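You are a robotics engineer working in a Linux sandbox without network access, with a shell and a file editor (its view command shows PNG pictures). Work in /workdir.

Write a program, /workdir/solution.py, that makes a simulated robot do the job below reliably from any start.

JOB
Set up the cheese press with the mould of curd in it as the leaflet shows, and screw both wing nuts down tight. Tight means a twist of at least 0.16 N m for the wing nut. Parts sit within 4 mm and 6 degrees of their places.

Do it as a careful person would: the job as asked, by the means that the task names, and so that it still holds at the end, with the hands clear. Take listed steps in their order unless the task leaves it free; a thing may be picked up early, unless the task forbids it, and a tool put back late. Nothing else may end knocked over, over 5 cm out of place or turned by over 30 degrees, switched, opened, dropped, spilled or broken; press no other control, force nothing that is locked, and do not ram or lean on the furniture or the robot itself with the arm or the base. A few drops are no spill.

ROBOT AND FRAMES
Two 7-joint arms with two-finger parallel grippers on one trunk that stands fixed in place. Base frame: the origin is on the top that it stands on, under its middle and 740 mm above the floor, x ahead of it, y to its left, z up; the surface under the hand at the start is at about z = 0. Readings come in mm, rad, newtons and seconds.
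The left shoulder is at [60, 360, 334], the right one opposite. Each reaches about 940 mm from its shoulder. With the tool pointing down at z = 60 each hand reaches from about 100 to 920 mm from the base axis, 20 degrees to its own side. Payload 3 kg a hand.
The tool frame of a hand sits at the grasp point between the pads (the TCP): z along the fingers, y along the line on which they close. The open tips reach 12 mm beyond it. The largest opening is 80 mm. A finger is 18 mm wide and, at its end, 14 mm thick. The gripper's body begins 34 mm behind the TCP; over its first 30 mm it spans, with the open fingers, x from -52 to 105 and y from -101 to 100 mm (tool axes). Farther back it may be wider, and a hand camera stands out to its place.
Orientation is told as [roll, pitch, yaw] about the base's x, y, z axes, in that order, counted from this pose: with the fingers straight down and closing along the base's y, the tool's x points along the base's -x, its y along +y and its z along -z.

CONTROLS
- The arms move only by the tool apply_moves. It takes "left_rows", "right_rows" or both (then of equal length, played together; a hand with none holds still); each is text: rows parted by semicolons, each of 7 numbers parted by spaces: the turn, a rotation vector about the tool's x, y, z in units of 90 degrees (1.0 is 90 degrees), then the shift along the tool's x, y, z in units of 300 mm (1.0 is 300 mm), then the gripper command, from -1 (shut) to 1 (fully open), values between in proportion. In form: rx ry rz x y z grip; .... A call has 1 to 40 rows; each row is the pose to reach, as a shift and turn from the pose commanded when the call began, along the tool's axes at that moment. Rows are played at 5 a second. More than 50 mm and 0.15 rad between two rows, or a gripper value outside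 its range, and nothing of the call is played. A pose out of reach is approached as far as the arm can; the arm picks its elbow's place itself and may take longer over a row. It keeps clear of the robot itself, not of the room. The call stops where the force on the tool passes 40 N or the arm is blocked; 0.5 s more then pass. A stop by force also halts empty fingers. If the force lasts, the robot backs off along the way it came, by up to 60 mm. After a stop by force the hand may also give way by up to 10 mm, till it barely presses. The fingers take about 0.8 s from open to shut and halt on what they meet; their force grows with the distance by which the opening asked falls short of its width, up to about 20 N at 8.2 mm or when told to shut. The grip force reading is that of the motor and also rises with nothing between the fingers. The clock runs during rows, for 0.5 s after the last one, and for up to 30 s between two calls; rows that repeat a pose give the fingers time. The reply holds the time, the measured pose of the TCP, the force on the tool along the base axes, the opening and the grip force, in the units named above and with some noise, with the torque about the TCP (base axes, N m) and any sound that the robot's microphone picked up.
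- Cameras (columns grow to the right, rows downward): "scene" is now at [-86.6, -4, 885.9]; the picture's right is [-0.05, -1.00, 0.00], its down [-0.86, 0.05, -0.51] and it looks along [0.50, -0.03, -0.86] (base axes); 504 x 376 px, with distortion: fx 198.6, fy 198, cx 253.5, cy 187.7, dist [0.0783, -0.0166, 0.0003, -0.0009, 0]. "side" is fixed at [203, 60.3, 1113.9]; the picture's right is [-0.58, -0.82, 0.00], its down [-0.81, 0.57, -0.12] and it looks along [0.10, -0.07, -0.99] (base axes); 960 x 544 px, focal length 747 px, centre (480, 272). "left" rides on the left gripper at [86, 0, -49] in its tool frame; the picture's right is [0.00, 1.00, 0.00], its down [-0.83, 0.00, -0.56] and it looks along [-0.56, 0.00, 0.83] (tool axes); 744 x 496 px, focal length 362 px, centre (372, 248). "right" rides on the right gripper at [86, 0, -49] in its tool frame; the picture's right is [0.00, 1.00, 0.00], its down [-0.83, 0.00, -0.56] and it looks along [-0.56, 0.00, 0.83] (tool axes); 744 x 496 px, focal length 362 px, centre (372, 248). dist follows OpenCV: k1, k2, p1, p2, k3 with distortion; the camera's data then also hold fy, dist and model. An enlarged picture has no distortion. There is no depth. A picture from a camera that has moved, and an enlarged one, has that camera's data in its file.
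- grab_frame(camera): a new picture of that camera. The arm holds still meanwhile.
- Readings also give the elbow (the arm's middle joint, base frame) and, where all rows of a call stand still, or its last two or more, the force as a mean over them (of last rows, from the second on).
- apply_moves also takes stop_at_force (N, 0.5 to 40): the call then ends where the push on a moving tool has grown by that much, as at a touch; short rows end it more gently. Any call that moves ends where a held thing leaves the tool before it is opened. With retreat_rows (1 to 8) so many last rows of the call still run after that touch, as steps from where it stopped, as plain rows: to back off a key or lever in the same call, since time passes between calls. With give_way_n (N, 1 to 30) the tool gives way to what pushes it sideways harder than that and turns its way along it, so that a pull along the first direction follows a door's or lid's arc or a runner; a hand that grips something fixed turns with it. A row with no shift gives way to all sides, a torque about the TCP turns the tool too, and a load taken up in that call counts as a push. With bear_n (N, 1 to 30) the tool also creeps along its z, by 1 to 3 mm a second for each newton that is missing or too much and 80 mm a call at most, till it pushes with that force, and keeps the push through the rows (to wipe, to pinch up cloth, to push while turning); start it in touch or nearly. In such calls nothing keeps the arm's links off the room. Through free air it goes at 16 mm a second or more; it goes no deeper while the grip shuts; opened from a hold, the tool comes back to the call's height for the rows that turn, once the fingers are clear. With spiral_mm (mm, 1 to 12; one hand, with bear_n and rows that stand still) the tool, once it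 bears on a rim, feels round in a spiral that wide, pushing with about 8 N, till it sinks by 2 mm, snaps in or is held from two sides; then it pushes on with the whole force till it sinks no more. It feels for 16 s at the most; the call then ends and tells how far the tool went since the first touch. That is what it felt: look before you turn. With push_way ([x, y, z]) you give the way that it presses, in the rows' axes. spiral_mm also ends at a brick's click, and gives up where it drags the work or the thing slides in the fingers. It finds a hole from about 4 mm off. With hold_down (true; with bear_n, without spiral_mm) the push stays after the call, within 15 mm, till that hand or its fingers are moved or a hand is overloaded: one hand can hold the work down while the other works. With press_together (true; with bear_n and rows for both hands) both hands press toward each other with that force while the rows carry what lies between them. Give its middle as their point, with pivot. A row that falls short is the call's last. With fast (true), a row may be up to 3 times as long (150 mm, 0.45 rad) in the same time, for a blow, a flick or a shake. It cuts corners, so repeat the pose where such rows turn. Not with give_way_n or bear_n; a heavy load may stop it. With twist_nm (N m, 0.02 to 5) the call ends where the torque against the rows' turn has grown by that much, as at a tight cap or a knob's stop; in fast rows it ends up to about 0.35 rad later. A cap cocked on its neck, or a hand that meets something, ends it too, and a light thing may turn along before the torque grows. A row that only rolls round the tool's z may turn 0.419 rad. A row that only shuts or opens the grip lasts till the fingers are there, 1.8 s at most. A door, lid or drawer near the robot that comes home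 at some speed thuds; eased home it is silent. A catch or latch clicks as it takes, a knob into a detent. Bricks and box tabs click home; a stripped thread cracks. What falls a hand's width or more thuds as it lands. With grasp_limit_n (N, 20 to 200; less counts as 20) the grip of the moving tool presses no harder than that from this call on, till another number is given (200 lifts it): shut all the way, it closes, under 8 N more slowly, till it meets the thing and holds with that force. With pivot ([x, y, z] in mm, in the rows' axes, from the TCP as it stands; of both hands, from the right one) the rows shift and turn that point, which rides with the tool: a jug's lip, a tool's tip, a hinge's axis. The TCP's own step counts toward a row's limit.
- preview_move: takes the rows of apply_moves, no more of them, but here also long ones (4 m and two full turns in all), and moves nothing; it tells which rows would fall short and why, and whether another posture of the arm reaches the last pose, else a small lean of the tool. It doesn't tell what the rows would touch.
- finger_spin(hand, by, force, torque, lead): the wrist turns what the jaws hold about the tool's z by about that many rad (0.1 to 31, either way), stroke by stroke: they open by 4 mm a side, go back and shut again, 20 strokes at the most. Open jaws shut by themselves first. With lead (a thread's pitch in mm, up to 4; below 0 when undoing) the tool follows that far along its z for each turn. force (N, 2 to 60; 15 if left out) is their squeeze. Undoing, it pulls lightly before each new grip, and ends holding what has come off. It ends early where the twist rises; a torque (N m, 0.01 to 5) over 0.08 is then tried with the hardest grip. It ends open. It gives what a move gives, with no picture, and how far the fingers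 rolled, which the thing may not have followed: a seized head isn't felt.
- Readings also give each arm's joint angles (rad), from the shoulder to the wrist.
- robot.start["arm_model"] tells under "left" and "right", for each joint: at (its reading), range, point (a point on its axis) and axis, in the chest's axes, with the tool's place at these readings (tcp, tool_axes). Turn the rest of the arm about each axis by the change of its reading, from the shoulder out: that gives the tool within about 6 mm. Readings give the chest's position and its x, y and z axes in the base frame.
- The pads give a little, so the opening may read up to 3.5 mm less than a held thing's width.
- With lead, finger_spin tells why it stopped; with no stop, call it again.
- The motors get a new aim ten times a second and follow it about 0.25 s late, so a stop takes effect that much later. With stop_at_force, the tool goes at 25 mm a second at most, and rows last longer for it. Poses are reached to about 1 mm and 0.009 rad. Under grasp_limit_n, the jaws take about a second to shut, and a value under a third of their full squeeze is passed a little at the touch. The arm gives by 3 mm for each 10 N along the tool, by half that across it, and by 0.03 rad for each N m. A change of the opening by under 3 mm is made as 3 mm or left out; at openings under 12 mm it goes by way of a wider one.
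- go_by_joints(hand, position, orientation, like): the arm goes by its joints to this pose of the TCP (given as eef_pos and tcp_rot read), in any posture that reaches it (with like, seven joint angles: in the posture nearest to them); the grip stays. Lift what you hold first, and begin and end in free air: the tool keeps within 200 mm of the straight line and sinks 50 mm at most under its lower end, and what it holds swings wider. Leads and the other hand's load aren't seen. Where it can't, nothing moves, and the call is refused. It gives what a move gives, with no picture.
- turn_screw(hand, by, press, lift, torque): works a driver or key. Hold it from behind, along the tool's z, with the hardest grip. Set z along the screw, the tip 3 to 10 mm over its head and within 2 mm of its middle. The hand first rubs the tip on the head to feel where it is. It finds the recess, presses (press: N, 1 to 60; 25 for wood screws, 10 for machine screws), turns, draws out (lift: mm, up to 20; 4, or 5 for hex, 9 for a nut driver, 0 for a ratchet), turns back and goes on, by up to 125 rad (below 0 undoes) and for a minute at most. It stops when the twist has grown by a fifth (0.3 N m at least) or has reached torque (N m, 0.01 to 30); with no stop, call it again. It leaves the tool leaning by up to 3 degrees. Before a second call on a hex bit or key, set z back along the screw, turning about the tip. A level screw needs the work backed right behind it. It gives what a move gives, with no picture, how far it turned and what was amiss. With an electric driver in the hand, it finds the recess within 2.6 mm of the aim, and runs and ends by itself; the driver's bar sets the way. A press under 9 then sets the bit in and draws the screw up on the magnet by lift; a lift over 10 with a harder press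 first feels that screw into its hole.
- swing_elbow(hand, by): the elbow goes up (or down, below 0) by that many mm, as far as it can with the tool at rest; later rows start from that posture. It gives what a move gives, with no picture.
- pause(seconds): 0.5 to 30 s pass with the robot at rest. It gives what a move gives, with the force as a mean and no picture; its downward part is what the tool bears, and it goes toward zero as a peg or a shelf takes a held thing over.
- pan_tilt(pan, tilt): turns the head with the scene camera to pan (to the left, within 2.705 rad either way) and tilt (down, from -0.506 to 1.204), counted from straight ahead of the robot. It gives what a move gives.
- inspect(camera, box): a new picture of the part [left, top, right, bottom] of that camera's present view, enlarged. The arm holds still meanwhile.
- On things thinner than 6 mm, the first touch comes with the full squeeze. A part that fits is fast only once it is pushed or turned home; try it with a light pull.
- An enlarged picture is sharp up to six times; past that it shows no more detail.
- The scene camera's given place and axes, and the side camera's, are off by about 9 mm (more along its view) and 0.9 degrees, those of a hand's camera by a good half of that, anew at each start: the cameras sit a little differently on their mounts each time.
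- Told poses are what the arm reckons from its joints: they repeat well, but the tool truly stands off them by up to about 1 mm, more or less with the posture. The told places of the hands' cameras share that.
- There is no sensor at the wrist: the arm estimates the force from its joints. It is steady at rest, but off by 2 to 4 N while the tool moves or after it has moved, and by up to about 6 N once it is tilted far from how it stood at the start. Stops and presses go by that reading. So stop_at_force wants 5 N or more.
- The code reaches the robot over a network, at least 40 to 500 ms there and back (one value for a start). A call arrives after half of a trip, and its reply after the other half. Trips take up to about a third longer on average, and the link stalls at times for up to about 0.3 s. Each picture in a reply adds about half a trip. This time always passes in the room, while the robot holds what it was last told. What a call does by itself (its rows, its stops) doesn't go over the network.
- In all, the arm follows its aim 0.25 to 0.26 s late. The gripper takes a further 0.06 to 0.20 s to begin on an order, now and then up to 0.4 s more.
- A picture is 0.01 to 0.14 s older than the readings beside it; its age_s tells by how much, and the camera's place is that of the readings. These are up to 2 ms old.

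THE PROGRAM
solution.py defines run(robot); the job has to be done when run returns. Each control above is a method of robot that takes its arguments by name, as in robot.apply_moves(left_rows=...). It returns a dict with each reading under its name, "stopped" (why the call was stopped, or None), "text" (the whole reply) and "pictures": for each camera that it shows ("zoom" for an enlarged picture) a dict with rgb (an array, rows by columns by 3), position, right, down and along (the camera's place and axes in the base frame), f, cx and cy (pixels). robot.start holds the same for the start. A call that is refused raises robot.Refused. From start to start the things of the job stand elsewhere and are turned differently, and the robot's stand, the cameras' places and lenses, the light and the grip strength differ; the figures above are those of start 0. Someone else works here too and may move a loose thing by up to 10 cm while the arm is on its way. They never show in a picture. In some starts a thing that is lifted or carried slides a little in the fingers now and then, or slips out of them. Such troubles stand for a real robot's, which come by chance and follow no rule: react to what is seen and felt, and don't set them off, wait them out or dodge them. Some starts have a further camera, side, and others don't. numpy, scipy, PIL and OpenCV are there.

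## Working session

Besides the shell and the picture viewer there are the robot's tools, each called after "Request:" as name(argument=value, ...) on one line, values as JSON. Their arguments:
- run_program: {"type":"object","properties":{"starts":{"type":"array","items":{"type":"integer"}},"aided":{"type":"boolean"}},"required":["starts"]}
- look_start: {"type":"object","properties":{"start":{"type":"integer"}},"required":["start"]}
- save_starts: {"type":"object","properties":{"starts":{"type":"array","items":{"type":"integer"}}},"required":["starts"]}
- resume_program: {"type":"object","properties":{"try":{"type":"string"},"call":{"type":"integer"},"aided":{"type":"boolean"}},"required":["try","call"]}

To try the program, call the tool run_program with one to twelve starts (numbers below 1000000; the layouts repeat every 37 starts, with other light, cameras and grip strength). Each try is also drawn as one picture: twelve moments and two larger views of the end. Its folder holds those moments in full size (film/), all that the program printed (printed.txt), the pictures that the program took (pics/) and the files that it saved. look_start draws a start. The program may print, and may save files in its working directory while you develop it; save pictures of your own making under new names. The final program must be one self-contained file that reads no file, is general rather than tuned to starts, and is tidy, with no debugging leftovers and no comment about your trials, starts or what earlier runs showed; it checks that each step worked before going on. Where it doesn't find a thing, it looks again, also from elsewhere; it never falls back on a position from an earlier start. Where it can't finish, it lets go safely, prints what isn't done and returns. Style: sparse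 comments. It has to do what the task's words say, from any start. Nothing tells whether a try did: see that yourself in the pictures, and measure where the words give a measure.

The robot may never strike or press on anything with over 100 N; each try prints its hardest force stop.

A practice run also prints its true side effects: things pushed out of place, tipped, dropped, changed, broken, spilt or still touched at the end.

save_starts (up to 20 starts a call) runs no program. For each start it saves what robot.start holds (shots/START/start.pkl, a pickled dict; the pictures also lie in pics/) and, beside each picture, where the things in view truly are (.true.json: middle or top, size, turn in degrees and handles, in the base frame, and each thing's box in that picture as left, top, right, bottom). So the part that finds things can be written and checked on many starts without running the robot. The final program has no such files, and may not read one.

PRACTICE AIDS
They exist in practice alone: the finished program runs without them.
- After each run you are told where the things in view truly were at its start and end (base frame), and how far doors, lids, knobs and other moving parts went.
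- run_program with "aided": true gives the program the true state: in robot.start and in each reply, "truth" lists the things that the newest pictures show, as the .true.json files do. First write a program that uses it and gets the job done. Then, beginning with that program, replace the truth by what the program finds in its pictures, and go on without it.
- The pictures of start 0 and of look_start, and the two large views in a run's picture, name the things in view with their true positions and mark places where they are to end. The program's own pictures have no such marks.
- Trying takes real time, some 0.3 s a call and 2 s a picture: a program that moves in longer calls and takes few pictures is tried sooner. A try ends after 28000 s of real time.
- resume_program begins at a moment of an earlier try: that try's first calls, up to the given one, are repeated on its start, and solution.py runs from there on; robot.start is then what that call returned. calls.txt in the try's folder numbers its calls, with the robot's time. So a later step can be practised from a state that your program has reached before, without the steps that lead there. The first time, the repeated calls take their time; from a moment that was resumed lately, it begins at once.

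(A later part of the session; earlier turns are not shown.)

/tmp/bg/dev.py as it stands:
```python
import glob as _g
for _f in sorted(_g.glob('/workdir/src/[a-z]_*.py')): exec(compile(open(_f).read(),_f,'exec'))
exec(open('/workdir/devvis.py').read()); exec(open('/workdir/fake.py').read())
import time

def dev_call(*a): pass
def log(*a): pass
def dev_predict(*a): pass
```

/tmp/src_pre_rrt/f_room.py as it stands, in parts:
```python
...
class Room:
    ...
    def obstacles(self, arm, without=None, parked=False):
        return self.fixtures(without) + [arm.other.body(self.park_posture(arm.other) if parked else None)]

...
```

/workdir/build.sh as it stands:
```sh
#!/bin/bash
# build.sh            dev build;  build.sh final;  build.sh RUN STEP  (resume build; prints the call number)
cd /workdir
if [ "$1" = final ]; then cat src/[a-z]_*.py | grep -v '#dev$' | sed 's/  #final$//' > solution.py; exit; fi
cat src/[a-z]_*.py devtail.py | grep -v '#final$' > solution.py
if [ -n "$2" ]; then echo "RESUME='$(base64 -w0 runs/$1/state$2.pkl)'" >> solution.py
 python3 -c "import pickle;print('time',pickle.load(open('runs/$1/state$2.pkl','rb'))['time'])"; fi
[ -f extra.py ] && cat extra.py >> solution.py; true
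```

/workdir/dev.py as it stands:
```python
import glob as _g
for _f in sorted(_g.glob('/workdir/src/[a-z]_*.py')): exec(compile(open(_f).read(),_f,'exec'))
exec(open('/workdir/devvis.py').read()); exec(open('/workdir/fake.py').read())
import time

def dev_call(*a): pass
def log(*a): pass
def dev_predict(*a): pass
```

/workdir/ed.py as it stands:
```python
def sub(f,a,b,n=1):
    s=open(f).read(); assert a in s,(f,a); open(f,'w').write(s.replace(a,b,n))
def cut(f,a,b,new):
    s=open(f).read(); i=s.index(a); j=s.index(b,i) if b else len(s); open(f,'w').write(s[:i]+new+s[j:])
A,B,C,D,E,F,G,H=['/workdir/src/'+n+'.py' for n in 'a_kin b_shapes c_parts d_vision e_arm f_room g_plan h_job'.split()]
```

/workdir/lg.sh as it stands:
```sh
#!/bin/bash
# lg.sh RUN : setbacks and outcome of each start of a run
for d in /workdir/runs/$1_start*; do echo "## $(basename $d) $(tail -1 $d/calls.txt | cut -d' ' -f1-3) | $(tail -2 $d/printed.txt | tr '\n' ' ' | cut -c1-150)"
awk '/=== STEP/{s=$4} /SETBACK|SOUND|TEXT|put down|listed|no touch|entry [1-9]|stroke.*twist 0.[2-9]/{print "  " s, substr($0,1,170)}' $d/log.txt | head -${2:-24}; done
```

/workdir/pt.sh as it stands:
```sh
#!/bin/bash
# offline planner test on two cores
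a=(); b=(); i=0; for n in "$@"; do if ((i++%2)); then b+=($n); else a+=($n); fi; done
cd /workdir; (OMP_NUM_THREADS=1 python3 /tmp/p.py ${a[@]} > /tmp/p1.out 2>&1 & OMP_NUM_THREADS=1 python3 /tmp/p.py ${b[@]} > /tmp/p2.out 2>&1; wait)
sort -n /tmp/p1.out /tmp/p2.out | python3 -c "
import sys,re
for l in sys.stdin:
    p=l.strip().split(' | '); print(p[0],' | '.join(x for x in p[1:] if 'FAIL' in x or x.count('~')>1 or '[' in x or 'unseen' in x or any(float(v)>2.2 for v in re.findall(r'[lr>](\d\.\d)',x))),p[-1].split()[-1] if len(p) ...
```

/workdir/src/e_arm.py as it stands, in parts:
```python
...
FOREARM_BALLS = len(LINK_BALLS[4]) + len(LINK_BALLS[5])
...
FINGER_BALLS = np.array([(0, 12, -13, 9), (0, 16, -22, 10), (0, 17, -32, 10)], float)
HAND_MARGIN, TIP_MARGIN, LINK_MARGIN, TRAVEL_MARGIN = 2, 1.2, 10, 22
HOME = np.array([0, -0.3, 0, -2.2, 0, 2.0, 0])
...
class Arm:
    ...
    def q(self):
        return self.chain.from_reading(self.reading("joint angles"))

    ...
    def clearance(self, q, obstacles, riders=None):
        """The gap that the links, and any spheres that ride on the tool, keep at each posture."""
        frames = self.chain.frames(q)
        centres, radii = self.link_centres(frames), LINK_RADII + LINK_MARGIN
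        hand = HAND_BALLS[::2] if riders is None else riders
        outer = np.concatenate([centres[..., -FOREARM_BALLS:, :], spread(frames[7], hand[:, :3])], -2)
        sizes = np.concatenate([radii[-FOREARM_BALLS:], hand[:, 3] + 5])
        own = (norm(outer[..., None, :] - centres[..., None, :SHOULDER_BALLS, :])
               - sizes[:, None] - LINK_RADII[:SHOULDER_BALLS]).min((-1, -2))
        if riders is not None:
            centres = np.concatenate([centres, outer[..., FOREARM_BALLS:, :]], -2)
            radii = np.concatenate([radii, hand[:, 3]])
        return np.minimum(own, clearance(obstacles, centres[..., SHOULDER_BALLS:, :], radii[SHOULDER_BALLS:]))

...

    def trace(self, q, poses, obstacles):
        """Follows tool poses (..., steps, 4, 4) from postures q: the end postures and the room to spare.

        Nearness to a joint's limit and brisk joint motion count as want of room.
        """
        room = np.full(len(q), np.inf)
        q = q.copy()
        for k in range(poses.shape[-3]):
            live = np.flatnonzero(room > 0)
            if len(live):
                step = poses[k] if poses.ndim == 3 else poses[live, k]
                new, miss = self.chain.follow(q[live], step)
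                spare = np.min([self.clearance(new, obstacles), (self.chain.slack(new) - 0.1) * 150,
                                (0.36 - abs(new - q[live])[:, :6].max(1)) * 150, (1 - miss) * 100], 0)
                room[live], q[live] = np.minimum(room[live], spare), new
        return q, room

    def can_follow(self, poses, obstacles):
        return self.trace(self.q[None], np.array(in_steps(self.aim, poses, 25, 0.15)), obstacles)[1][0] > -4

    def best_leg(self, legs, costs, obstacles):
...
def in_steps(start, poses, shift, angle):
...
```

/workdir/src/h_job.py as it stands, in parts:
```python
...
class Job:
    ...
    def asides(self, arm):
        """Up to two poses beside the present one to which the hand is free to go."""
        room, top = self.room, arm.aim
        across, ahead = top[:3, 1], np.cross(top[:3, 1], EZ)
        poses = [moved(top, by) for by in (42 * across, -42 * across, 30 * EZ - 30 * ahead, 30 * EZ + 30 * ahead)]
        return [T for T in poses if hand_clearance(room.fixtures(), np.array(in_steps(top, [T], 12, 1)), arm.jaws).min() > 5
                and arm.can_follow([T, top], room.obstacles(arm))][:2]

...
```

```bash
cd /workdir && python3 - <<'EOF'
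from ed import *
sub(E,"sizes = np.concatenate([radii[-FOREARM_BALLS:], hand[:, 3] + 5])","sizes = np.concatenate([radii[-FOREARM_BALLS:], hand[:, 3] + 5]) + OWN_MARGIN")
sub(E,"HAND_MARGIN, TIP_MARGIN, LINK_MARGIN, TRAVEL_MARGIN = 2, 1.2, 10, 22","HAND_MARGIN, TIP_MARGIN, LINK_MARGIN, OWN_MARGIN, TRAVEL_MARGIN = 2, 1.2, 10, 6, 22")
sub(E,'''    def can_follow(self, poses, obstacles):
        return self.trace(self.q[None], np.array(in_steps(self.aim, poses, 25, 0.15)), obstacles)[1][0] > -4
''','''    def can_follow(self, poses, obstacles, room=-4):
        return self.trace(self.q[None], np.array(in_steps(self.aim, poses, 25, 0.15)), obstacles, room)[1][0] > room
''')
sub(E,"def trace(self, q, poses, obstacles):","def trace(self, q, poses, obstacles, least=0):")
sub(E,"live = np.flatnonzero(room > 0)","live = np.flatnonzero(room > least)")
sub(H,"arm.can_follow([T, top], room.obstacles(arm))","arm.can_follow([T, top], room.obstacles(arm), 2)")
EOF
cp p_offline.py /tmp/p.py; ./build.sh; (timeout 570 ./pt.sh $(seq 0 17))
```

```text
0   29
1  spri l2.3p0~90 l1.1p-50>0.4 39
2  wing l0.8p0~90 l1.1p60~0 l1.6p0>1.2 [24s] 53 53
3   48
4   28
5   29
6  spri r2.5p0~90 l1.2p-50>0.4 54
7   41
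8   35
9  wing l2.4p0~90 l0.8p80~23 r0.8p0>1.3 [19s] 54 54
10  wing FAIL@[495. 372.  11.] 44 44
11  foll r2.4p30>0.8 | wing l0.6p0~90 l1.4p-40~11 l0.5p0>0.7 [38s] 75 75
12   31
13  foll l2.6p58~0 l0.8p0>0.8 | wing r1.1p0~90 l1.2p-40~11 l0.4p0>0.4 [26s] 50 50
14   39
15   27
16  wing l0.3p-80~90 l1.0p70~23 l1.7p0>0.4 [27s] | wing l1.1p0~90 l1.2p-40~11 l0.8p0>0.6 [22s] 76 76
17   37
```

```bash
cd /workdir && (nohup sh -c "OMP_NUM_THREADS=1 python3 /tmp/p.py $(seq -s ' ' 18 36) > /tmp/p3.out 2>&1" >/dev/null 2>&1 &) ; ls extra.py 2>/dev/null; ./build.sh; python3 -c "import ast;ast.parse(open('solution.py').read())"
```

```text
(no output)
```

Request:
run_program(starts=[75,76,77,78,79,80,7,8])

```text
start 75: the program ran to its end; ended at 660 s after 437 calls; force stops 0; side effects: none; picture: runs/040_start75/film.png
truly, at the start (base frame, mm): cheese press frame middle [318.0, 53.0, 135.0], turned 1.0 degrees; whey dish middle [305.0, 325.0, 24.0], turned -90.0 degrees; drain plate middle [462.0, 325.0, 23.0], turned -90.0 degrees; mould of curd middle [472.0, -225.0, 55.0], turned -90.0 degrees; round follower middle [187.0, -173.0, 20.0], turned -143.0 degrees; pusher block middle [313.0, -232.0, 40.0], turned 168.0 degrees; wooden press bar middle [380.0, 208.0, 31.0], turned 0.0 degrees; metal top bar middle [380.0, -128.0, 26.0], turned 0.0 degrees; thick washer middle [260.0, -320.0, 24.0], turned -90.0 degrees; thick washer middle [366.0, -320.0, 24.0], turned -90.0 degrees; pressure spring middle [197.0, 439.0, 10.0], turned -94.0 degrees; thick washer middle [313.0, -320.0, 24.0], turned -90.0 degrees; thick washer middle [419.0, -320.0, 24.0], turned -90.0 degrees; pressure spring middle [325.0, 430.0, 28.0], turned -90.0 degrees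; wing nut middle [401.0, 458.0, 22.0], turned -88.0 degrees; wing nut middle [490.0, 427.0, 24.0], turned -90.0 degrees
truly, at the end (base frame, mm): cheese press frame middle [318.0, 53.0, 135.0], turned 1.0 degrees; whey dish middle [319.0, 53.0, 55.0], turned -73.0 degrees; drain plate middle [319.0, 53.0, 59.0], turned -104.0 degrees; mould of curd middle [317.0, 53.0, 98.0], turned 0.0 degrees; round follower middle [318.0, 53.0, 125.0], turned -171.0 degrees; pusher block middle [317.0, 53.0, 148.0], turned 123.0 degrees; wooden press bar middle [318.0, 53.0, 185.0], turned 1.0 degrees; metal top bar middle [380.0, -128.0, 26.0], turned 0.0 degrees; thick washer middle [260.0, -320.0, 24.0], turned -90.0 degrees; thick washer middle [223.0, 52.0, 197.0], turned -78.0 degrees; pressure spring middle [223.0, 52.0, 217.0], turned -168.0 degrees; thick washer middle [313.0, -320.0, 24.0], turned -90.0 degrees; thick washer middle [413.0, 54.0, 197.0], turned -115.0 degrees; pressure spring middle [412.0, 54.0, 217.0], turned 123.0 degrees; wing nut middle [401.0, 456.0, 21.0], turned -88.0 degrees; wing nut middle [490.0, 427.0, 24.0], turned -90.0 degrees
Stopped: no arm can take the metal bar where it lies.
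Not done: put in the metal bar, put in the washer, put in the washer, put in the wing nut, put in the wing nut, tighten a wing nut, tighten a wing nut.

start 76: the program did not end by itself; ended at 37 s after 30 calls; force stops 0; side effects: none; picture: runs/040_start76/film.png
truly, at the start (base frame, mm): cheese press frame middle [313.0, 67.0, 135.0], turned -5.0 degrees; whey dish middle [305.0, 325.0, 24.0], turned -90.0 degrees; drain plate middle [462.0, 325.0, 23.0], turned -90.0 degrees; mould of curd middle [472.0, -225.0, 55.0], turned -90.0 degrees; round follower middle [184.0, -147.0, 20.0], turned 74.0 degrees; pusher block middle [359.0, -265.0, 40.0], turned -28.0 degrees; wooden press bar middle [380.0, 208.0, 31.0], turned 0.0 degrees; metal top bar middle [380.0, -128.0, 26.0], turned 0.0 degrees; thick washer middle [260.0, -320.0, 24.0], turned -90.0 degrees; thick washer middle [366.0, -320.0, 24.0], turned -90.0 degrees; pressure spring middle [286.0, 455.0, 28.0], turned 77.0 degrees; thick washer middle [313.0, -320.0, 24.0], turned -90.0 degrees; thick washer middle [419.0, -320.0, 24.0], turned -90.0 degrees; pressure spring middle [325.0, 430.0, 28.0], turned -90.0 degrees; wing nut middle [427.0, 470.0, 11.0], turned -81.0 degrees; wing nut middle [500.0, 475.0, 12.0], turned -16.0 degrees
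truly, at the end (base frame, mm): cheese press frame middle [313.0, 67.0, 135.0], turned -5.0 degrees; whey dish middle [305.0, 325.0, 24.0], turned -90.0 degrees; drain plate middle [462.0, 325.0, 23.0], turned -90.0 degrees; mould of curd middle [472.0, -225.0, 55.0], turned -90.0 degrees; round follower middle [184.0, -147.0, 20.0], turned 74.0 degrees; pusher block middle [359.0, -265.0, 40.0], turned -28.0 degrees; wooden press bar middle [380.0, 208.0, 31.0], turned 0.0 degrees; metal top bar middle [380.0, -128.0, 26.0], turned 0.0 degrees; thick washer middle [260.0, -320.0, 24.0], turned -90.0 degrees; thick washer middle [366.0, -320.0, 24.0], turned -90.0 degrees; pressure spring middle [286.0, 455.0, 28.0], turned 77.0 degrees; thick washer middle [313.0, -320.0, 24.0], turned -90.0 degrees; thick washer middle [419.0, -320.0, 24.0], turned -90.0 degrees; pressure spring middle [325.0, 430.0, 28.0], turned -90.0 degrees; wing nut middle [427.0, 470.0, 11.0], turned -81.0 degrees; wing nut middle [500.0, 475.0, 12.0], turned -16.0 degrees

start 77: the program ran to its end; ended at 691 s after 375 calls; force stops 0; side effects: none; picture: runs/040_start77/film.png
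truly, at the start (base frame, mm): cheese press frame middle [268.0, -10.0, 135.0], turned -90.0 degrees; whey dish middle [255.0, 275.0, 24.0], turned -90.0 degrees; drain plate middle [412.0, 275.0, 23.0], turned -90.0 degrees; mould of curd middle [422.0, -275.0, 55.0], turned -90.0 degrees; round follower middle [128.0, -217.0, 14.0], turned -75.0 degrees; pusher block middle [477.0, -417.0, 40.0], turned -179.0 degrees; wooden press bar middle [330.0, 158.0, 31.0], turned 0.0 degrees; metal top bar middle [330.0, -178.0, 26.0], turned 0.0 degrees; thick washer middle [210.0, -370.0, 24.0], turned -90.0 degrees; thick washer middle [316.0, -370.0, 24.0], turned -90.0 degrees; pressure spring middle [120.0, 105.0, 16.0], turned 19.0 degrees; thick washer middle [263.0, -370.0, 24.0], turned -90.0 degrees; thick washer middle [369.0, -370.0, 24.0], turned -90.0 degrees; pressure spring middle [310.0, 440.0, 10.0], turned -1.0 degrees; wing nut middle [350.0, 387.0, 22.0], turned 150.0 degrees; wing nut middle [440.0, 377.0, 24.0], turned -90.0 degrees
truly, at the end (base frame, mm): cheese press frame middle [268.0, -10.0, 135.0], turned -90.0 degrees; whey dish middle [268.0, -10.0, 55.0], turned -45.0 degrees; drain plate middle [268.0, -10.0, 59.0], turned 150.0 degrees; mould of curd middle [267.0, -10.0, 98.0], turned -90.0 degrees; round follower middle [268.0, -9.0, 125.0], turned -28.0 degrees; pusher block middle [825.0, -500.0, -170.0], turned -116.0 degrees; wooden press bar middle [330.0, 158.0, 31.0], turned 0.0 degrees; metal top bar middle [330.0, -178.0, 26.0], turned 0.0 degrees; thick washer middle [210.0, -370.0, 24.0], turned -90.0 degrees; thick washer middle [316.0, -370.0, 24.0], turned -90.0 degrees; pressure spring middle [120.0, 105.0,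 16.0], turned 19.0 degrees; thick washer middle [263.0, -370.0, 24.0], turned -90.0 degrees; thick washer middle [369.0, -370.0, 24.0], turned -90.0 degrees; pressure spring middle [310.0, 440.0, 10.0], turned -1.0 degrees; wing nut middle [348.0, 388.0, 21.0], turned 150.0 degrees; wing nut middle [440.0, 377.0, 24.0], turned -90.0 degrees
Stopped: no arm can take the pusher where it lies.
Not done: put in the pusher, put in the wooden bar, put in the washer, put in the washer, put in the spring, put in the spring, put in the metal bar, put in the washer, put in the washer, put in the wing nut, put in the wing nut, tighten a wing nut, tighten a wing nut.

start 78: the program ran to its end; ended at 950 s after 514 calls; force stops 1, the hardest at 40 N; side effects: none; picture: runs/040_start78/film.png
truly, at the start (base frame, mm): cheese press frame middle [304.0, 72.0, 133.0], turned 178.0 degrees; whey dish middle [299.0, 328.0, 24.0], turned -90.0 degrees; drain plate middle [456.0, 327.0, 23.0], turned -90.0 degrees; mould of curd middle [464.0, -223.0, 55.0], turned -90.0 degrees; round follower middle [277.0, -217.0, 26.0], turned -90.0 degrees; pusher block middle [559.0, -355.0, 20.0], turned 92.0 degrees; wooden press bar middle [374.0, 211.0, 31.0], turned 0.0 degrees; metal top bar middle [373.0, -125.0, 26.0], turned 0.0 degrees; thick washer middle [252.0, -317.0, 24.0], turned -90.0 degrees; thick washer middle [358.0, -317.0, 24.0], turned -90.0 degrees; pressure spring middle [208.0, 462.0, 16.0], turned 69.0 degrees; thick washer middle [305.0, -317.0, 24.0], turned -90.0 degrees; thick washer middle [411.0, -318.0, 24.0], turned -90.0 degrees; pressure spring middle [315.0, 453.0, 28.0], turned 123.0 degrees; wing nut middle [415.0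, 429.0, 24.0], turned -90.0 degrees; wing nut middle [494.0, 453.0, 22.0], turned -81.0 degrees
truly, at the end (base frame, mm): cheese press frame middle [300.0, 72.0, 133.0], turned 178.0 degrees; whey dish middle [302.0, 73.0, 53.0], turned -86.0 degrees; drain plate middle [301.0, 73.0, 57.0], turned -77.0 degrees; mould of curd middle [300.0, 72.0, 97.0], turned -1.0 degrees; round follower middle [301.0, 73.0, 123.0], turned -137.0 degrees; pusher block middle [300.0, 72.0, 147.0], turned -126.0 degrees; wooden press bar middle [299.0, 72.0, 183.0], turned -2.0 degrees; metal top bar middle [373.0, -125.0, 26.0], turned 0.0 degrees; thick washer middle [252.0, -317.0, 24.0], turned -90.0 degrees; thick washer middle [204.0, 75.0, 194.0], turned -61.0 degrees; pressure spring middle [197.0, 481.0, 10.0], turned 54.0 degrees; thick washer middle [305.0, -317.0, 24.0], turned -90.0 degrees; thick washer middle [394.0, 69.0, 197.0], turned 81.0 degrees; pressure spring middle [393.0, 71.0, 217.0], turned 128.0 degrees; wing nut middle [415.0, 429.0, 24.0], turned -90.0 degrees; wing nut middle [494.0, 457.0, 21.0], turned -82.0 degrees
Stopped: no arm can take the spring where it lies.
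Not done: put in the spring, put in the metal bar, put in the washer, put in the washer, put in the wing nut, put in the wing nut, tighten a wing nut, tighten a wing nut.

start 79: the program did not end by itself; ended at 41 s after 31 calls; force stops 0; side effects: none; picture: runs/040_start79/film.png
truly, at the start (base frame, mm): cheese press frame middle [307.0, 1.0, 135.0], turned -11.0 degrees; whey dish middle [305.0, 325.0, 24.0], turned -90.0 degrees; drain plate middle [462.0, 325.0, 23.0], turned -90.0 degrees; mould of curd middle [527.0, -247.0, 55.0], turned 80.0 degrees; round follower middle [180.0, -175.0, 20.0], turned -178.0 degrees; pusher block middle [471.0, -418.0, 20.0], turned 3.0 degrees; wooden press bar middle [380.0, 208.0, 31.0], turned 0.0 degrees; metal top bar middle [380.0, -128.0, 26.0], turned 0.0 degrees; thick washer middle [260.0, -320.0, 24.0], turned -90.0 degrees; thick washer middle [366.0, -320.0, 24.0], turned -90.0 degrees; pressure spring middle [177.0, 228.0, 16.0], turned 88.0 degrees; thick washer middle [313.0, -320.0, 24.0], turned -90.0 degrees; thick washer middle [419.0, -320.0, 24.0], turned -90.0 degrees; pressure spring middle [376.0, 456.0, 28.0], turned -72.0 degrees; wing nut middle [420.0, 427.0, 24.0], turned -90.0 degrees; wing nut middle [498.0, 460.0, 22.0], turned -145.0 degrees
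truly, at the end (base frame, mm): cheese press frame middle [307.0, 1.0, 135.0], turned -11.0 degrees; whey dish middle [305.0, 325.0, 24.0], turned -90.0 degrees; drain plate middle [462.0, 325.0, 23.0], turned -90.0 degrees; mould of curd middle [527.0, -247.0, 55.0], turned 80.0 degrees; round follower middle [180.0, -175.0, 20.0], turned -178.0 degrees; pusher block middle [471.0, -418.0, 20.0], turned 3.0 degrees; wooden press bar middle [380.0, 208.0, 31.0], turned 0.0 degrees; metal top bar middle [380.0, -128.0, 26.0], turned 0.0 degrees; thick washer middle [260.0, -320.0, 24.0], turned -90.0 degrees; thick washer middle [366.0, -320.0, 24.0], turned -90.0 degrees; pressure spring middle [177.0, 228.0, 16.0], turned 88.0 degrees; thick washer middle [313.0, -320.0, 24.0], turned -90.0 degrees; thick washer middle [419.0, -320.0, 24.0], turned -90.0 degrees; pressure spring middle [376.0, 456.0, 28.0], turned -72.0 degrees; wing nut middle [420.0, 427.0, 24.0], turned -90.0 degrees; wing nut middle [498.0, 460.0, 22.0], turned -145.0 degrees

start 80: the program ran to its end; ended at 557 s after 340 calls; force stops 0; side effects: none; picture: runs/040_start80/film.png
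truly, at the start (base frame, mm): cheese press frame middle [318.0, 140.0, 135.0], turned -90.0 degrees; whey dish middle [194.0, 556.0, 20.0], turned -165.0 degrees; drain plate middle [462.0, 425.0, 23.0], turned -90.0 degrees; mould of curd middle [532.0, -131.0, 55.0], turned -150.0 degrees; round follower middle [179.0, -58.0, 14.0], turned 130.0 degrees; pusher block middle [566.0, -254.0, 20.0], turned -89.0 degrees; wooden press bar middle [380.0, 308.0, 31.0], turned 0.0 degrees; metal top bar middle [380.0, -28.0, 26.0], turned 0.0 degrees; thick washer middle [260.0, -220.0, 24.0], turned -90.0 degrees; thick washer middle [366.0, -220.0, 24.0], turned -90.0 degrees; pressure spring middle [193.0, 282.0, 10.0], turned -91.0 degrees; thick washer middle [313.0, -220.0, 24.0], turned -90.0 degrees; thick washer middle [419.0, -220.0, 24.0], turned -90.0 degrees; pressure spring middle [309.0, 587.0, 10.0], turned -1.0 degrees; wing nut middle [435.0, 549.0, 22.0], turned -67.0 degrees; wing nut middle [517.0, 551.0, 22.0], turned -100.0 degrees
truly, at the end (base frame, mm): cheese press frame middle [319.0, 140.0, 135.0], turned -90.0 degrees; whey dish middle [319.0, 140.0, 55.0], turned 170.0 degrees; drain plate middle [318.0, 140.0, 59.0], turned -105.0 degrees; mould of curd middle [318.0, 140.0, 98.0], turned -60.0 degrees; round follower middle [318.0, 140.0, 125.0], turned 85.0 degrees; pusher block middle [318.0, 139.0, 148.0], turned -80.0 degrees; wooden press bar middle [318.0, 140.0, 186.0], turned -91.0 degrees; metal top bar middle [380.0, -28.0, 26.0], turned 0.0 degrees; thick washer middle [260.0, -220.0, 24.0], turned -90.0 degrees; thick washer middle [366.0, -220.0, 24.0], turned -90.0 degrees; pressure spring middle [193.0, 282.0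, 10.0], turned -91.0 degrees; thick washer middle [313.0, -220.0, 24.0], turned -90.0 degrees; pressure spring middle [309.0, 587.0, 10.0], turned -1.0 degrees; wing nut middle [436.0, 547.0, 21.0], turned -66.0 degrees; wing nut middle [516.0, 549.0, 21.0], turned -100.0 degrees
Stopped: there is no room to put the washer down.
Not done: put in the washer, put in the washer, put in the spring, put in the spring, put in the metal bar, put in the washer, put in the washer, put in the wing nut, put in the wing nut, tighten a wing nut, tighten a wing nut.

start 7: the program did not end by itself; ended at 35 s after 30 calls; force stops 0; side effects: none; picture: runs/040_start7/film.png
truly, at the start (base frame, mm): cheese press frame middle [260.0, 5.0, 135.0], turned -91.0 degrees; whey dish middle [251.0, 290.0, 24.0], turned -91.0 degrees; drain plate middle [408.0, 288.0, 23.0], turned -91.0 degrees; mould of curd middle [411.0, -262.0, 55.0], turned -91.0 degrees; round follower middle [224.0, -254.0, 26.0], turned -91.0 degrees; pusher block middle [340.0, -450.0, 20.0], turned -2.0 degrees; wooden press bar middle [324.0, 172.0, 31.0], turned -1.0 degrees; metal top bar middle [320.0, -164.0, 26.0], turned -1.0 degrees; thick washer middle [198.0, -354.0, 24.0], turned -91.0 degrees; thick washer middle [304.0, -355.0, 24.0], turned -91.0 degrees; pressure spring middle [119.0, 238.0, 16.0], turned -82.0 degrees; thick washer middle [251.0, -355.0, 24.0], turned -91.0 degrees; thick washer middle [357.0, -356.0, 24.0], turned -91.0 degrees; pressure spring middle [272.0, 395.0, 28.0], turned -91.0 degrees; wing nut middle [389.0, 397.0, 22.0], turned -157.0 degrees; wing nut middle [437.0, 390.0, 24.0], turned -91.0 degrees
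truly, at the end (base frame, mm): cheese press frame middle [260.0, 5.0, 135.0], turned -91.0 degrees; whey dish middle [251.0, 290.0, 24.0], turned -91.0 degrees; drain plate middle [408.0, 288.0, 23.0], turned -91.0 degrees; mould of curd middle [411.0, -262.0, 55.0], turned -91.0 degrees; round follower middle [224.0, -254.0, 26.0], turned -91.0 degrees; pusher block middle [340.0, -450.0, 20.0], turned -2.0 degrees; wooden press bar middle [324.0, 172.0, 31.0], turned -1.0 degrees; metal top bar middle [320.0, -164.0, 26.0], turned -1.0 degrees; thick washer middle [198.0, -354.0, 24.0], turned -91.0 degrees; thick washer middle [304.0, -355.0, 24.0], turned -91.0 degrees; pressure spring middle [119.0, 238.0, 16.0], turned -82.0 degrees; thick washer middle [251.0, -355.0, 24.0], turned -91.0 degrees; thick washer middle [357.0, -356.0, 24.0], turned -91.0 degrees; pressure spring middle [272.0, 395.0, 28.0], turned -91.0 degrees; wing nut middle [389.0, 397.0, 22.0], turned -157.0 degrees; wing nut middle [437.0, 390.0, 24.0], turned -91.0 degrees

start 8: the program ran to its end; ended at 1578 s after 1059 calls; force stops 0; side effects: none; picture: runs/040_start8/film.png
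truly, at the start (base frame, mm): cheese press frame middle [266.0, -8.0, 135.0], turned -90.0 degrees; whey dish middle [252.0, 277.0, 24.0], turned -90.0 degrees; drain plate middle [409.0, 278.0, 23.0], turned -90.0 degrees; mould of curd middle [421.0, -272.0, 55.0], turned -90.0 degrees; round follower middle [234.0, -268.0, 26.0], turned -90.0 degrees; pusher block middle [526.0, -92.0, 20.0], turned 87.0 degrees; wooden press bar middle [327.0, 160.0, 31.0], turned 0.0 degrees; metal top bar middle [328.0, -176.0, 26.0], turned 0.0 degrees; thick washer middle [209.0, -368.0, 24.0], turned -90.0 degrees; thick washer middle [315.0, -368.0, 24.0], turned -90.0 degrees; pressure spring middle [189.0, 408.0, 28.0], turned 19.0 degrees; thick washer middle [262.0, -368.0, 24.0], turned -90.0 degrees; thick washer middle [368.0, -368.0, 24.0], turned -90.0 degrees; pressure spring middle [271.0, 382.0, 28.0], turned -90.0 degrees; wing nut middle [366.0, 379.0, 24.0], turned -90.0 degrees; wing nut middle [436.0, 380.0, 24.0], turned -90.0 degrees
truly, at the end (base frame, mm): cheese press frame middle [265.0, -8.0, 135.0], turned -90.0 degrees; whey dish middle [265.0, -7.0, 55.0], turned -45.0 degrees; drain plate middle [266.0, -8.0, 59.0], turned -179.0 degrees; mould of curd middle [267.0, -7.0, 98.0], turned -151.0 degrees; round follower middle [267.0, -8.0, 125.0], turned 165.0 degrees; pusher block middle [267.0, -8.0, 148.0], turned 11.0 degrees; wooden press bar middle [265.0, -8.0, 185.0], turned -90.0 degrees; metal top bar middle [265.0, -7.0, 237.0], turned 90.0 degrees; thick washer middle [266.0, -102.0, 244.0], turned 157.0 degrees; thick washer middle [266.0, -102.0, 197.0], turned -75.0 degrees; pressure spring middle [266.0, -101.0, 217.0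], turned 33.0 degrees; thick washer middle [265.0, 88.0, 244.0], turned 178.0 degrees; thick washer middle [265.0, 88.0, 197.0], turned -85.0 degrees; pressure spring middle [265.0, 88.0, 217.0], turned -128.0 degrees; wing nut middle [266.0, -103.0, 262.0], turned 90.0 degrees; wing nut middle [265.0, 87.0, 262.0], turned -114.0 degrees
The press is set up and tight.
```

```bash
cd /workdir; for s in 76 79 7; do echo "== $s"; cat runs/040_start$s/printed.txt | tail -5; tail -3 runs/040_start$s/calls.txt | cut -c1-200; ls runs/040_start$s; done; free -m; dmesg 2>/dev/null | tail -5; cat /tmp/p3.out | cut -c1-50 | tail -3; cat /sys/fs/cgroup/memory.events /sys/fs/cgroup/memory.max /sys/fs/cgroup/memory.peak 2>/dev/null
```

```text
== 76
28 34.7 s grab_frame
29 37.4 s go_by_joints
30 37.4 s grab_frame
calls.txt
film
film.png
log.txt
pics
printed.txt
solution.py
== 79
29 38.1 s grab_frame
30 40.9 s go_by_joints
31 41.0 s grab_frame
calls.txt
film
film.png
log.txt
pics
printed.txt
solution.py
== 7
28 32.7 s grab_frame
29 34.6 s go_by_joints
30 34.8 s grab_frame
calls.txt
film
film.png
log.txt
pics
printed.txt
solution.py
               total        used        free      shared  buff/cache   available
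Mem:            3984         349        3596          13         264        3635
Swap:              0           0           0
34  | whey r0.6p0>0.9 | drai r1.0p0>1.3 | moul r0.
35  | whey r0.8p0>1.2 | drai l1.0p0>1.3 | moul r0.
36  | whey r0.7p15>0.8 | drai r1.0p30>1.1 | moul r
```

```bash
cd /workdir && ./lg.sh 040 40 | cut -c1-150
```

```text
## 040_start7 30 34.8 s | 
## 040_start75 437 659.6 s | Stopped: no arm can take the metal bar where it lies. Not done: put in the metal bar, put in the washer, put in the washe
  0 [114] height whey dish 0.30 entry 5.40 drop -0.00
  1 [182] height drain plate 0.41 entry 18.30 drop 0.00
  2 [245] height mould 0.12 entry 14.10 drop -0.00
  3 [310] height follower -0.71 entry 30.20 drop 0.00
  4 [364] height pusher 0.20 entry 18.00 drop -0.00
  5 [420] height wooden bar -0.36 entry 80.98 drop 0.00
  6 [475] height washer 12.34 entry 62.98 drop 8.00
  7 [524] height washer 11.98 entry 62.98 drop 8.00
  8 [582] height spring -3.32 entry 55.98 drop -0.01
  9 [637] height spring -3.95 entry 55.98 drop 0.00
  10 [644] SETBACK no arm can take the metal bar where it lies
  10 [644] SETBACK no arm can take the metal bar where it lies
  10 [644] SETBACK no arm can take the metal bar where it lies
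  10 [644] SETBACK no arm can take the metal bar where it lies
  10 [644] SETBACK no arm can take the metal bar where it lies
  10 [644] SETBACK no arm can take the metal bar where it lies
  10 [644] SETBACK no arm can take the metal bar where it lies
  10 [644] SETBACK no arm can take the metal bar where it lies
  10 [644] SETBACK no arm can take the metal bar where it lies
  10 [644] SETBACK no arm can take the metal bar where it lies
  10 [644] SETBACK no arm can take the metal bar where it lies
  10 [644] SETBACK no arm can take the metal bar where it lies
  10 [644] SETBACK no arm can take the metal bar where it lies
  10 [644] SETBACK no arm can take the metal bar where it lies
  10 [644] SETBACK no arm can take the metal bar where it lies
  10 [644] SETBACK no arm can take the metal bar where it lies
## 040_start76 30 37.4 s | 
## 040_start77 375 691.4 s | Stopped: no arm can take the pusher where it lies. Not done: put in the pusher, put in the wooden bar, put in the washer,
  0 [128] height whey dish 1.15 entry 5.40 drop 0.00
  1 [202] height drain plate 0.50 entry 18.30 drop 0.01
  2 [281] height mould 0.56 entry 14.10 drop 0.00
  3 [358] height follower -0.79 entry 30.20 drop -0.01
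  4 [397] SETBACK the part slipped out of the fingers
  4 [400]   SOUND heard: thud
  4 [407] SETBACK the pusher isn't at its seat
  4 [460] listed [('wooden bar', [330.0, 158.0, 32.0]), ('metal bar', [330.0, -178.0, 27.0]), ('washer', [210.0, -370.0, 24.0]), ('washer', [263.0, -3
  4 [460] SETBACK the pusher isn't to be found
  4 [515] listed [('wooden bar', [330.0, 158.0, 32.0]), ('metal bar', [330.0, -178.0, 27.0]), ('washer', [263.0, -370.0, 24.0]), ('washer', [316.0, -3
  4 [515] SETBACK the pusher isn't to be found
  4 [536] SETBACK the pusher isn't at its seat
  4 [585] listed [('wooden bar', [330.0, 158.0, 31.0]), ('metal bar', [330.0, -178.0, 27.0]), ('washer', [210.0, -370.0, 24.0]), ('washer', [369.0, -3
  4 [585] SETBACK the pusher isn't to be found
  4 [608] SETBACK the pusher isn't at its seat
  4 [658] listed [('wooden bar', [330.0, 158.0, 32.0]), ('metal bar', [330.0, -178.0, 27.0]), ('pusher', [706.0, -513.0, 30.0]), ('washer', [210.0, -3
  4 [658] SETBACK no arm can take the pusher where it lies
  4 [658] SETBACK no arm can take the pusher where it lies
  4 [658] SETBACK no arm can take the pusher where it lies
  4 [658] SETBACK no arm can take the pusher where it lies
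  4 [658] SETBACK no arm can take the pusher where it lies
  4 [658] SETBACK no arm can take the pusher where it lies
  4 [658] SETBACK no arm can take the pusher where it lies
  4 [658] SETBACK no arm can take the pusher where it lies
## 040_start78 512 950.1 s | Stopped: no arm can take the spring where it lies. Not done: put in the spring, put in the metal bar, put in the washer, 
  0 [132] height whey dish 1.27 entry 5.40 drop 0.00
  1 [213] height drain plate 0.10 entry 18.30 drop 0.01
  2 [290] height mould 0.28 entry 14.10 drop 0.00
  3 [370] height follower -0.18 entry 30.20 drop -0.01
  4 [416] SETBACK go_by_joints was refused: it found no way there; nothing moved
  4 [416] SETBACK go_by_joints was refused: it found no way there; nothing moved
  4 [430] no touch
  4 [432] put down pusher [ 452.   -237.16   31.67] [-0.21  0.98 -0.  ]
  4 [491] height pusher 0.90 entry 18.00 drop 0.01
  5 [568] entry 1 [0.86 1.35 0.  ] -0.09 True
  5 [575] entry 2 [-0.73  1.42  0.  ] -13.60 False
  5 [582] height wooden bar 45.36 entry 80.94 drop 0.01
  5 [582] SETBACK the wooden bar doesn't go down to its seat
  6 [668] height washer 12.27 entry 62.94 drop 8.00
  7 [729] height washer 12.41 entry 62.94 drop 7.99
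  8 [796] height spring -3.33 entry 55.94 drop 0.00
  9 [834] SETBACK the part slipped out of the fingers
  9 [858] SETBACK the spring isn't at its seat
  9 [916] listed [('metal bar', [372.0, -125.0, 26.0]), ('washer', [305.0, -317.0, 23.0]), ('washer', [252.0, -317.0, 23.0]), ('spring', [197.0, 480.0
  9 [916] SETBACK no arm can take the spring where it lies
  9 [916] SETBACK no arm can take the spring where it lies
  9 [916] SETBACK no arm can take the spring where it lies
  9 [916] SETBACK no arm can take the spring where it lies
  9 [916] SETBACK no arm can take the spring where it lies
  9 [916] SETBACK no arm can take the spring where it lies
  9 [916] SETBACK no arm can take the spring where it lies
  9 [916] SETBACK no arm can take the spring where it lies
  9 [916] SETBACK no arm can take the spring where it lies
  9 [916] SETBACK no arm can take the spring where it lies
  9 [916] SETBACK no arm can take the spring where it lies
  9 [916] SETBACK no arm can take the spring where it lies
  9 [916] SETBACK no arm can take the spring where it lies
## 040_start79 31 41.0 s | 
## 040_start8 1049 1578.1 s | The press is set up and tight. 
  0 [118] height whey dish 0.36 entry 5.40 drop 0.00
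  1 [188] height drain plate 1.25 entry 18.30 drop 0.00
  2 [217] SETBACK the mould has moved
  2 [287] height mould 0.38 entry 14.10 drop 0.00
  3 [353] height follower -0.71 entry 30.20 drop -0.00
  4 [415] height pusher -0.22 entry 18.00 drop 0.00
  5 [485] height wooden bar -0.41 entry 80.70 drop 0.00
  6 [549] height washer 11.87 entry 62.70 drop 8.00
  7 [601] height washer 11.21 entry 62.70 drop 8.00
  8 [637] SETBACK go_by_joints was refused: it found no way there; nothing moved
  8 [658] height spring 0.22 entry 55.70 drop 0.00
  9 [716] height spring -1.49 entry 55.70 drop 0.00
  10 [780] height metal bar -1.05 entry 23.70 drop -0.00
  11 [844] height washer -0.59 entry 15.70 drop 0.00
  12 [893] height washer -0.52 entry 15.70 drop 0.00
  14 [990] SETBACK go_by_joints was refused: it found no way there; nothing moved
  14 [992] SETBACK go_by_joints was refused: it found no way there; nothing moved
  14 [992] SETBACK go_by_joints was refused: it found no way there; nothing moved
  14 [996] SETBACK go_by_joints was refused: it found no way there; nothing moved
  14 [996] SETBACK go_by_joints was refused: it found no way there; nothing moved
  14 [996] SETBACK go_by_joints was refused: it found no way there; nothing moved
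  14 [996] SETBACK go_by_joints was refused: it found no way there; nothing moved
  14 [996] SETBACK go_by_joints was refused: it found no way there; nothing moved
  14 [1005] SETBACK go_by_joints was refused: it found no way there; nothing moved
  14 [1018] no touch
  14 [1020] put down wing nut [ 427.99 -287.59   24.15] [-0. -0.  1.]
  15 [1301] stroke 1.36 wound 31.52 twist 0.20
  15 [1308] stroke 0.08 wound 31.60 twist 0.23
  15 [1315] stroke 0.08 wound 31.68 twist 0.32
  16 [1532] stroke 0.16 wound 31.60 twist 0.28
  17 [1568] stroke 0.32 wound 32.00 twist 0.58
## 040_start80 339 557.2 s | Stopped: there is no room to put the washer down. Not done: put in the washer, put in the washer, put in the spring, put 
  0 [98] SETBACK go_by_joints was refused: it found no way there; nothing moved
  0 [128] height whey dish -1.06 entry 5.40 drop 0.00
  1 [155] SETBACK the drain plate has moved
  1 [209] height drain plate 0.99 entry 18.30 drop 0.00
  2 [282] height mould -0.33 entry 14.10 drop -0.00
  3 [352] height follower -0.97 entry 30.20 drop 0.00
  4 [412] height pusher 0.44 entry 18.00 drop 0.00
  5 [476] height wooden bar 0.07 entry 81.24 drop 0.00
  6 [532]   TEXT ['right hand out of reach, approached as far as the arm can: row 6 (row 6: the arm would meet the other arm; short by 5.0 mm and 0.0 
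  6 [532] SETBACK the right arm stopped: it fell short
  6 [538]   TEXT ['right hand out of reach, approached as far as the arm can: row 7 (row 7: the arm would meet the other arm; short by 9.0 mm and 0.0 
  6 [538] SETBACK the right arm stopped: it fell short
  6 [538] SETBACK there is no room to put the washer down
  6 [538] SETBACK there is no room to put the washer down
  6 [538] SETBACK there is no room to put the washer down
  6 [538] SETBACK there is no room to put the washer down
  6 [538] SETBACK there is no room to put the washer down
  6 [538] SETBACK there is no room to put the washer down
  6 [538] SETBACK there is no room to put the washer down
  6 [538] SETBACK there is no room to put the washer down
  6 [538] SETBACK there is no room to put the washer down
  6 [538] SETBACK there is no room to put the washer down
  6 [538] SETBACK there is no room to put the washer down
  6 [538] SETBACK there is no room to put the washer down
  6 [538] SETBACK there is no room to put the washer down
  6 [538] SETBACK there is no room to put the washer down
  6 [538] SETBACK there is no room to put the washer down
  6 [538] SETBACK there is no room to put the washer down
  6 [538] SETBACK there is no room to put the washer down
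  6 [545]   SOUND heard: thud
```

```bash
cd /workdir && sed -n '/STEP 4/,/isn.t at its seat/p' runs/040_start77/log.txt | cut -c1-200; grep -n -B8 -A4 " 397\.\| 396\." runs/040_start77/calls.txt | cut -c1-160 | tail -30; echo; sed -n '/STEP 4/,/STEP 6/p' runs/040_start78/log.txt | cut -c1-170;  sed -n '/STEP 9/,/isn.t at its seat/p' runs/040_start78/log.txt | cut -c1-200
```

```text
[370] === STEP 4 pusher
[380]   posture right [-0.22  0.01  0.08 -2.66 -0.    2.67  0.02] got [-0.33  0.01  0.19 -2.67 -0.01  2.68  0.03]
[380]   s41 locate 0.83/83 0.76
[381]   s42 locate 0.89/84 0.82
[384]   s43 locate 0.89/83 0.79
[388]   drift right [-0.31  0.01  0.18 -2.67 -0.01  2.68  0.03] -> [-0.31  0.15  0.16 -2.66 -0.07  2.8   0.07] got [-0.21  0.15  0.07 -2.66 -0.04  2.81  0.05]
[388]   s44 locate 0.81/83 0.73
[391] pick pusher right [ 476.92 -417.45   39.74] tilt 0.00 pitch 0.00
[394] opening 39.30 39.80
[397]   stop apply_moves the held thing left the tool; the commanded pose i [ 0.2 -2.9 -2.2] [-0.21  0.01  0.07 -2.67 -0.01  2.68  0.02]
[397] SETBACK the part slipped out of the fingers
[400]   SOUND heard: thud
[404]   s45 press 0.56/507 [-0.84  0.51 -0.    0.   -0.   -0.08]
[407]   s46 seated 0.20/128 0.08 [-0.85  0.37 -1.66 -0.77 -2.63  0.01]
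[407] SETBACK the pusher isn't at its seat
210-210 383.8 s inspect
211-211 385.5 s apply_moves
212-212 388.1 s apply_moves
213-213 388.3 s inspect
214-214 391.1 s apply_moves
215-215 392.7 s apply_moves
216-216 393.6 s apply_moves
217-217 395.5 s apply_moves
218:218 397.1 s apply_moves
219-219 398.0 s apply_moves
220-220 399.7 s apply_moves
221-221 401.6 s go_by_joints
222-222 403.6 s go_by_joints

[382] === STEP 4 pusher
[394]   posture right [-0.17  0.01  0.04 -2.32  1.29  2.69 -1.18] got [-0.26  0.01  0.12 -2.32  1.28  2.69 -1.18]
[396]   s41 locate 0.73/84 0.65
[398]   s42 locate 0.72/84 0.66
[400]   s43 locate 0.73/84 0.61
[406]   s44 locate 0.73/82 0.62
[409] pick pusher right [ 558.4  -354.65   19.42] tilt 90.00 pitch 66.00
[412] opening 38.40 39.80
[416]   s45 hold 0.89/48 0.89 [-0.98 -0.18  0.11 -0.24  0.01 -0.54]
[416] SETBACK go_by_joints was refused: it found no way there; nothing moved
[416]   s46 hold 0.88/48 0.88 [-0.06  0.01  0.04 -0.02 -0.   -0.04]
[416] SETBACK go_by_joints was refused: it found no way there; nothing moved
[430] no touch
[432] put down pusher [ 452.   -237.16   31.67] [-0.21  0.98 -0.  ]
[439]   s47 locate 0.86/83 0.63
[441]   s48 locate 0.83/84 0.63
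[444]   s49 locate 0.88/83 0.66
[449]   s50 locate 0.81/80 0.51
[453] pick pusher right [ 451.71 -236.96   31.26] tilt 90.00 pitch 58.00
[456] opening 38.90 39.80
[460]   s51 hold 0.91/35 0.91 [-0.25 -0.27  0.12 -0.01 -0.2  -0.02]
[468]   s52 press 0.52/213 [ 0.55  0.29 -0.    0.    0.    0.31]
[473]   s53 hold 0.87/35 0.87 [ 0.04  0.02 -0.01  0.   -0.02  0.  ]
[473]   s54 guide 0.69/422 [ 0.16 -0.71 -1.21 -0.   -0.   -0.01]
[482]   s55 hold 0.96/35 0.96 [ 0.08  0.   -0.05  0.    0.05  0.  ]
[488] entry 0 [0. 0. 0.] -7.89 False
[491]   stop apply_moves the force on the tool changed by as much as was as [-0.5  1.5  0. ]
[491] height pusher 0.90 entry 18.00 drop 0.01
[503]   s56 seated 0.85/100 0.81 [-0.31  0.66  0.94  0.15 -0.19  0.  ]
[503] === STEP 5 wooden bar
[516]   posture left [ 0.68  0.15 -1.03 -2.59 -0.05  2.21 -0.33] got [ 0.63  0.14 -0.98 -2.59 -0.07  2.2  -0.32]
[516]   s57 locate 0.96/81 0.86
[520]   s58 locate 0.88/102 0.72
[522]   s59 locate 0.92/82 0.82
[527]   s60 locate 0.94/67 0.68
[530] pick wooden bar left [373.51 210.56  31.2 ] tilt 0.00 pitch 28.00
[534] opening 39.90 40
[537]   s61 hold 0.87/48 0.87 [ 0.01 -0.14 -0.12  0.1   0.21 -0.01]
[542]   s62 press 0.46/133 [ 0.72 -0.47 -0.   -0.    0.   -0.79]
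[553]   s63 hold 0.76/48 0.76 [-0.07 -0.05 -0.07  0.09  0.15  0.03]
[553]   s64 guide 0.63/292 [-0.42  0.26 -0.2  -0.   -0.    0.43]
[559]   s65 hold 0.83/48 0.83 [ 0.07  0.05  0.02  0.04 -0.12  0.01]
[563]   stop apply_moves the force on the tool changed by as much as was as [-0.3  0.7 -0.1]
[563] entry 0 [0. 0. 0.] -1.15 True
[563]   s66 hold 0.84/48 0.84 [ 0.02  0.02  0.04  0.1  -0.    0.02]
[568]   stop apply_moves the force on the tool changed by as much as was as [-0.1  0.3  0.6]
[568] entry 1 [0.86 1.35 0.  ] -0.09 True
[568]   s67 hold 0.79/48 0.79 [-0.02  0.02 -0.   -0.06 -0.01 -0.04]
[575] entry 2 [-0.73  1.42  0.  ] -13.60 False
[575]   s68 hold 0.73/48 0.73 [ 0.09 -0.08 -0.07 -0.07 -0.05  0.03]
[578]   stop apply_moves the force on the tool changed by as much as was as [-1.7  2.3  2.1]
[579]   stop apply_moves the force on the tool changed by as much as was as [-0.7  1.5  2.3]
[581]   stop apply_moves the force on the tool changed by as much as was as [-1.   1.9  1.1]
[582]   stop apply_moves the force on the tool changed by as much as was as [-0.7  2.   1.5]
[582] height wooden bar 45.36 entry 80.94 drop 0.01
[582] SETBACK the wooden bar doesn't go down to its seat
[583]   stop apply_moves the force on the tool changed by as much as was as [-9.4  6.3  2.7]
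[601]   s69 press 0.34/441 [-4.33  0.8   0.   -0.   -0.    0.54]
[612]   s70 seated 0.29/384 0.25 [-0.09 -4.02  1.49 -6.95 -1.32  0.27]
[612] === STEP 6 washer
[805] === STEP 9 spring
[812]   posture left [-0.96 -0.65  1.6  -2.82  0.77  1.79 -0.41] got [-0.95 -0.59  1.58 -2.83  0.73  1.83 -0.37]
[812]   s106 locate 0.54/303 0.47
[812]   s107 search 0.54/303 0.47
[815]   s108 locate 0.61/276 0.53
[818]   s109 locate 0.49/267 0.40
[824]   s110 locate 0.49/275 0.40
[828] pick spring left [207.68 461.44  16.26] tilt 0.00 pitch 42.00
[830] opening 19.30 19
[834]   stop apply_moves the held thing left the tool; the commanded pose i [-0.8  0.4  0. ] [-0.95 -0.56  1.57 -2.83  0.71  1.85 -0.36]
[834] SETBACK the part slipped out of the fingers
[849]   posture right [-0.52  0.29  1.33 -2.06 -0.44  1.63  1.06] got [-0.47  0.25  1.27 -2.06 -0.41  1.64  1.03]
[853]   s111 press 0.52/441 [-0.06 -0.23 -0.    0.   -0.    0.08]
[858]   s112 seated 0.08/361 0.03 [  0.21  -4.39  -1.9    0.49   0.73 -88.17]
[858] SETBACK the spring isn't at its seat
```

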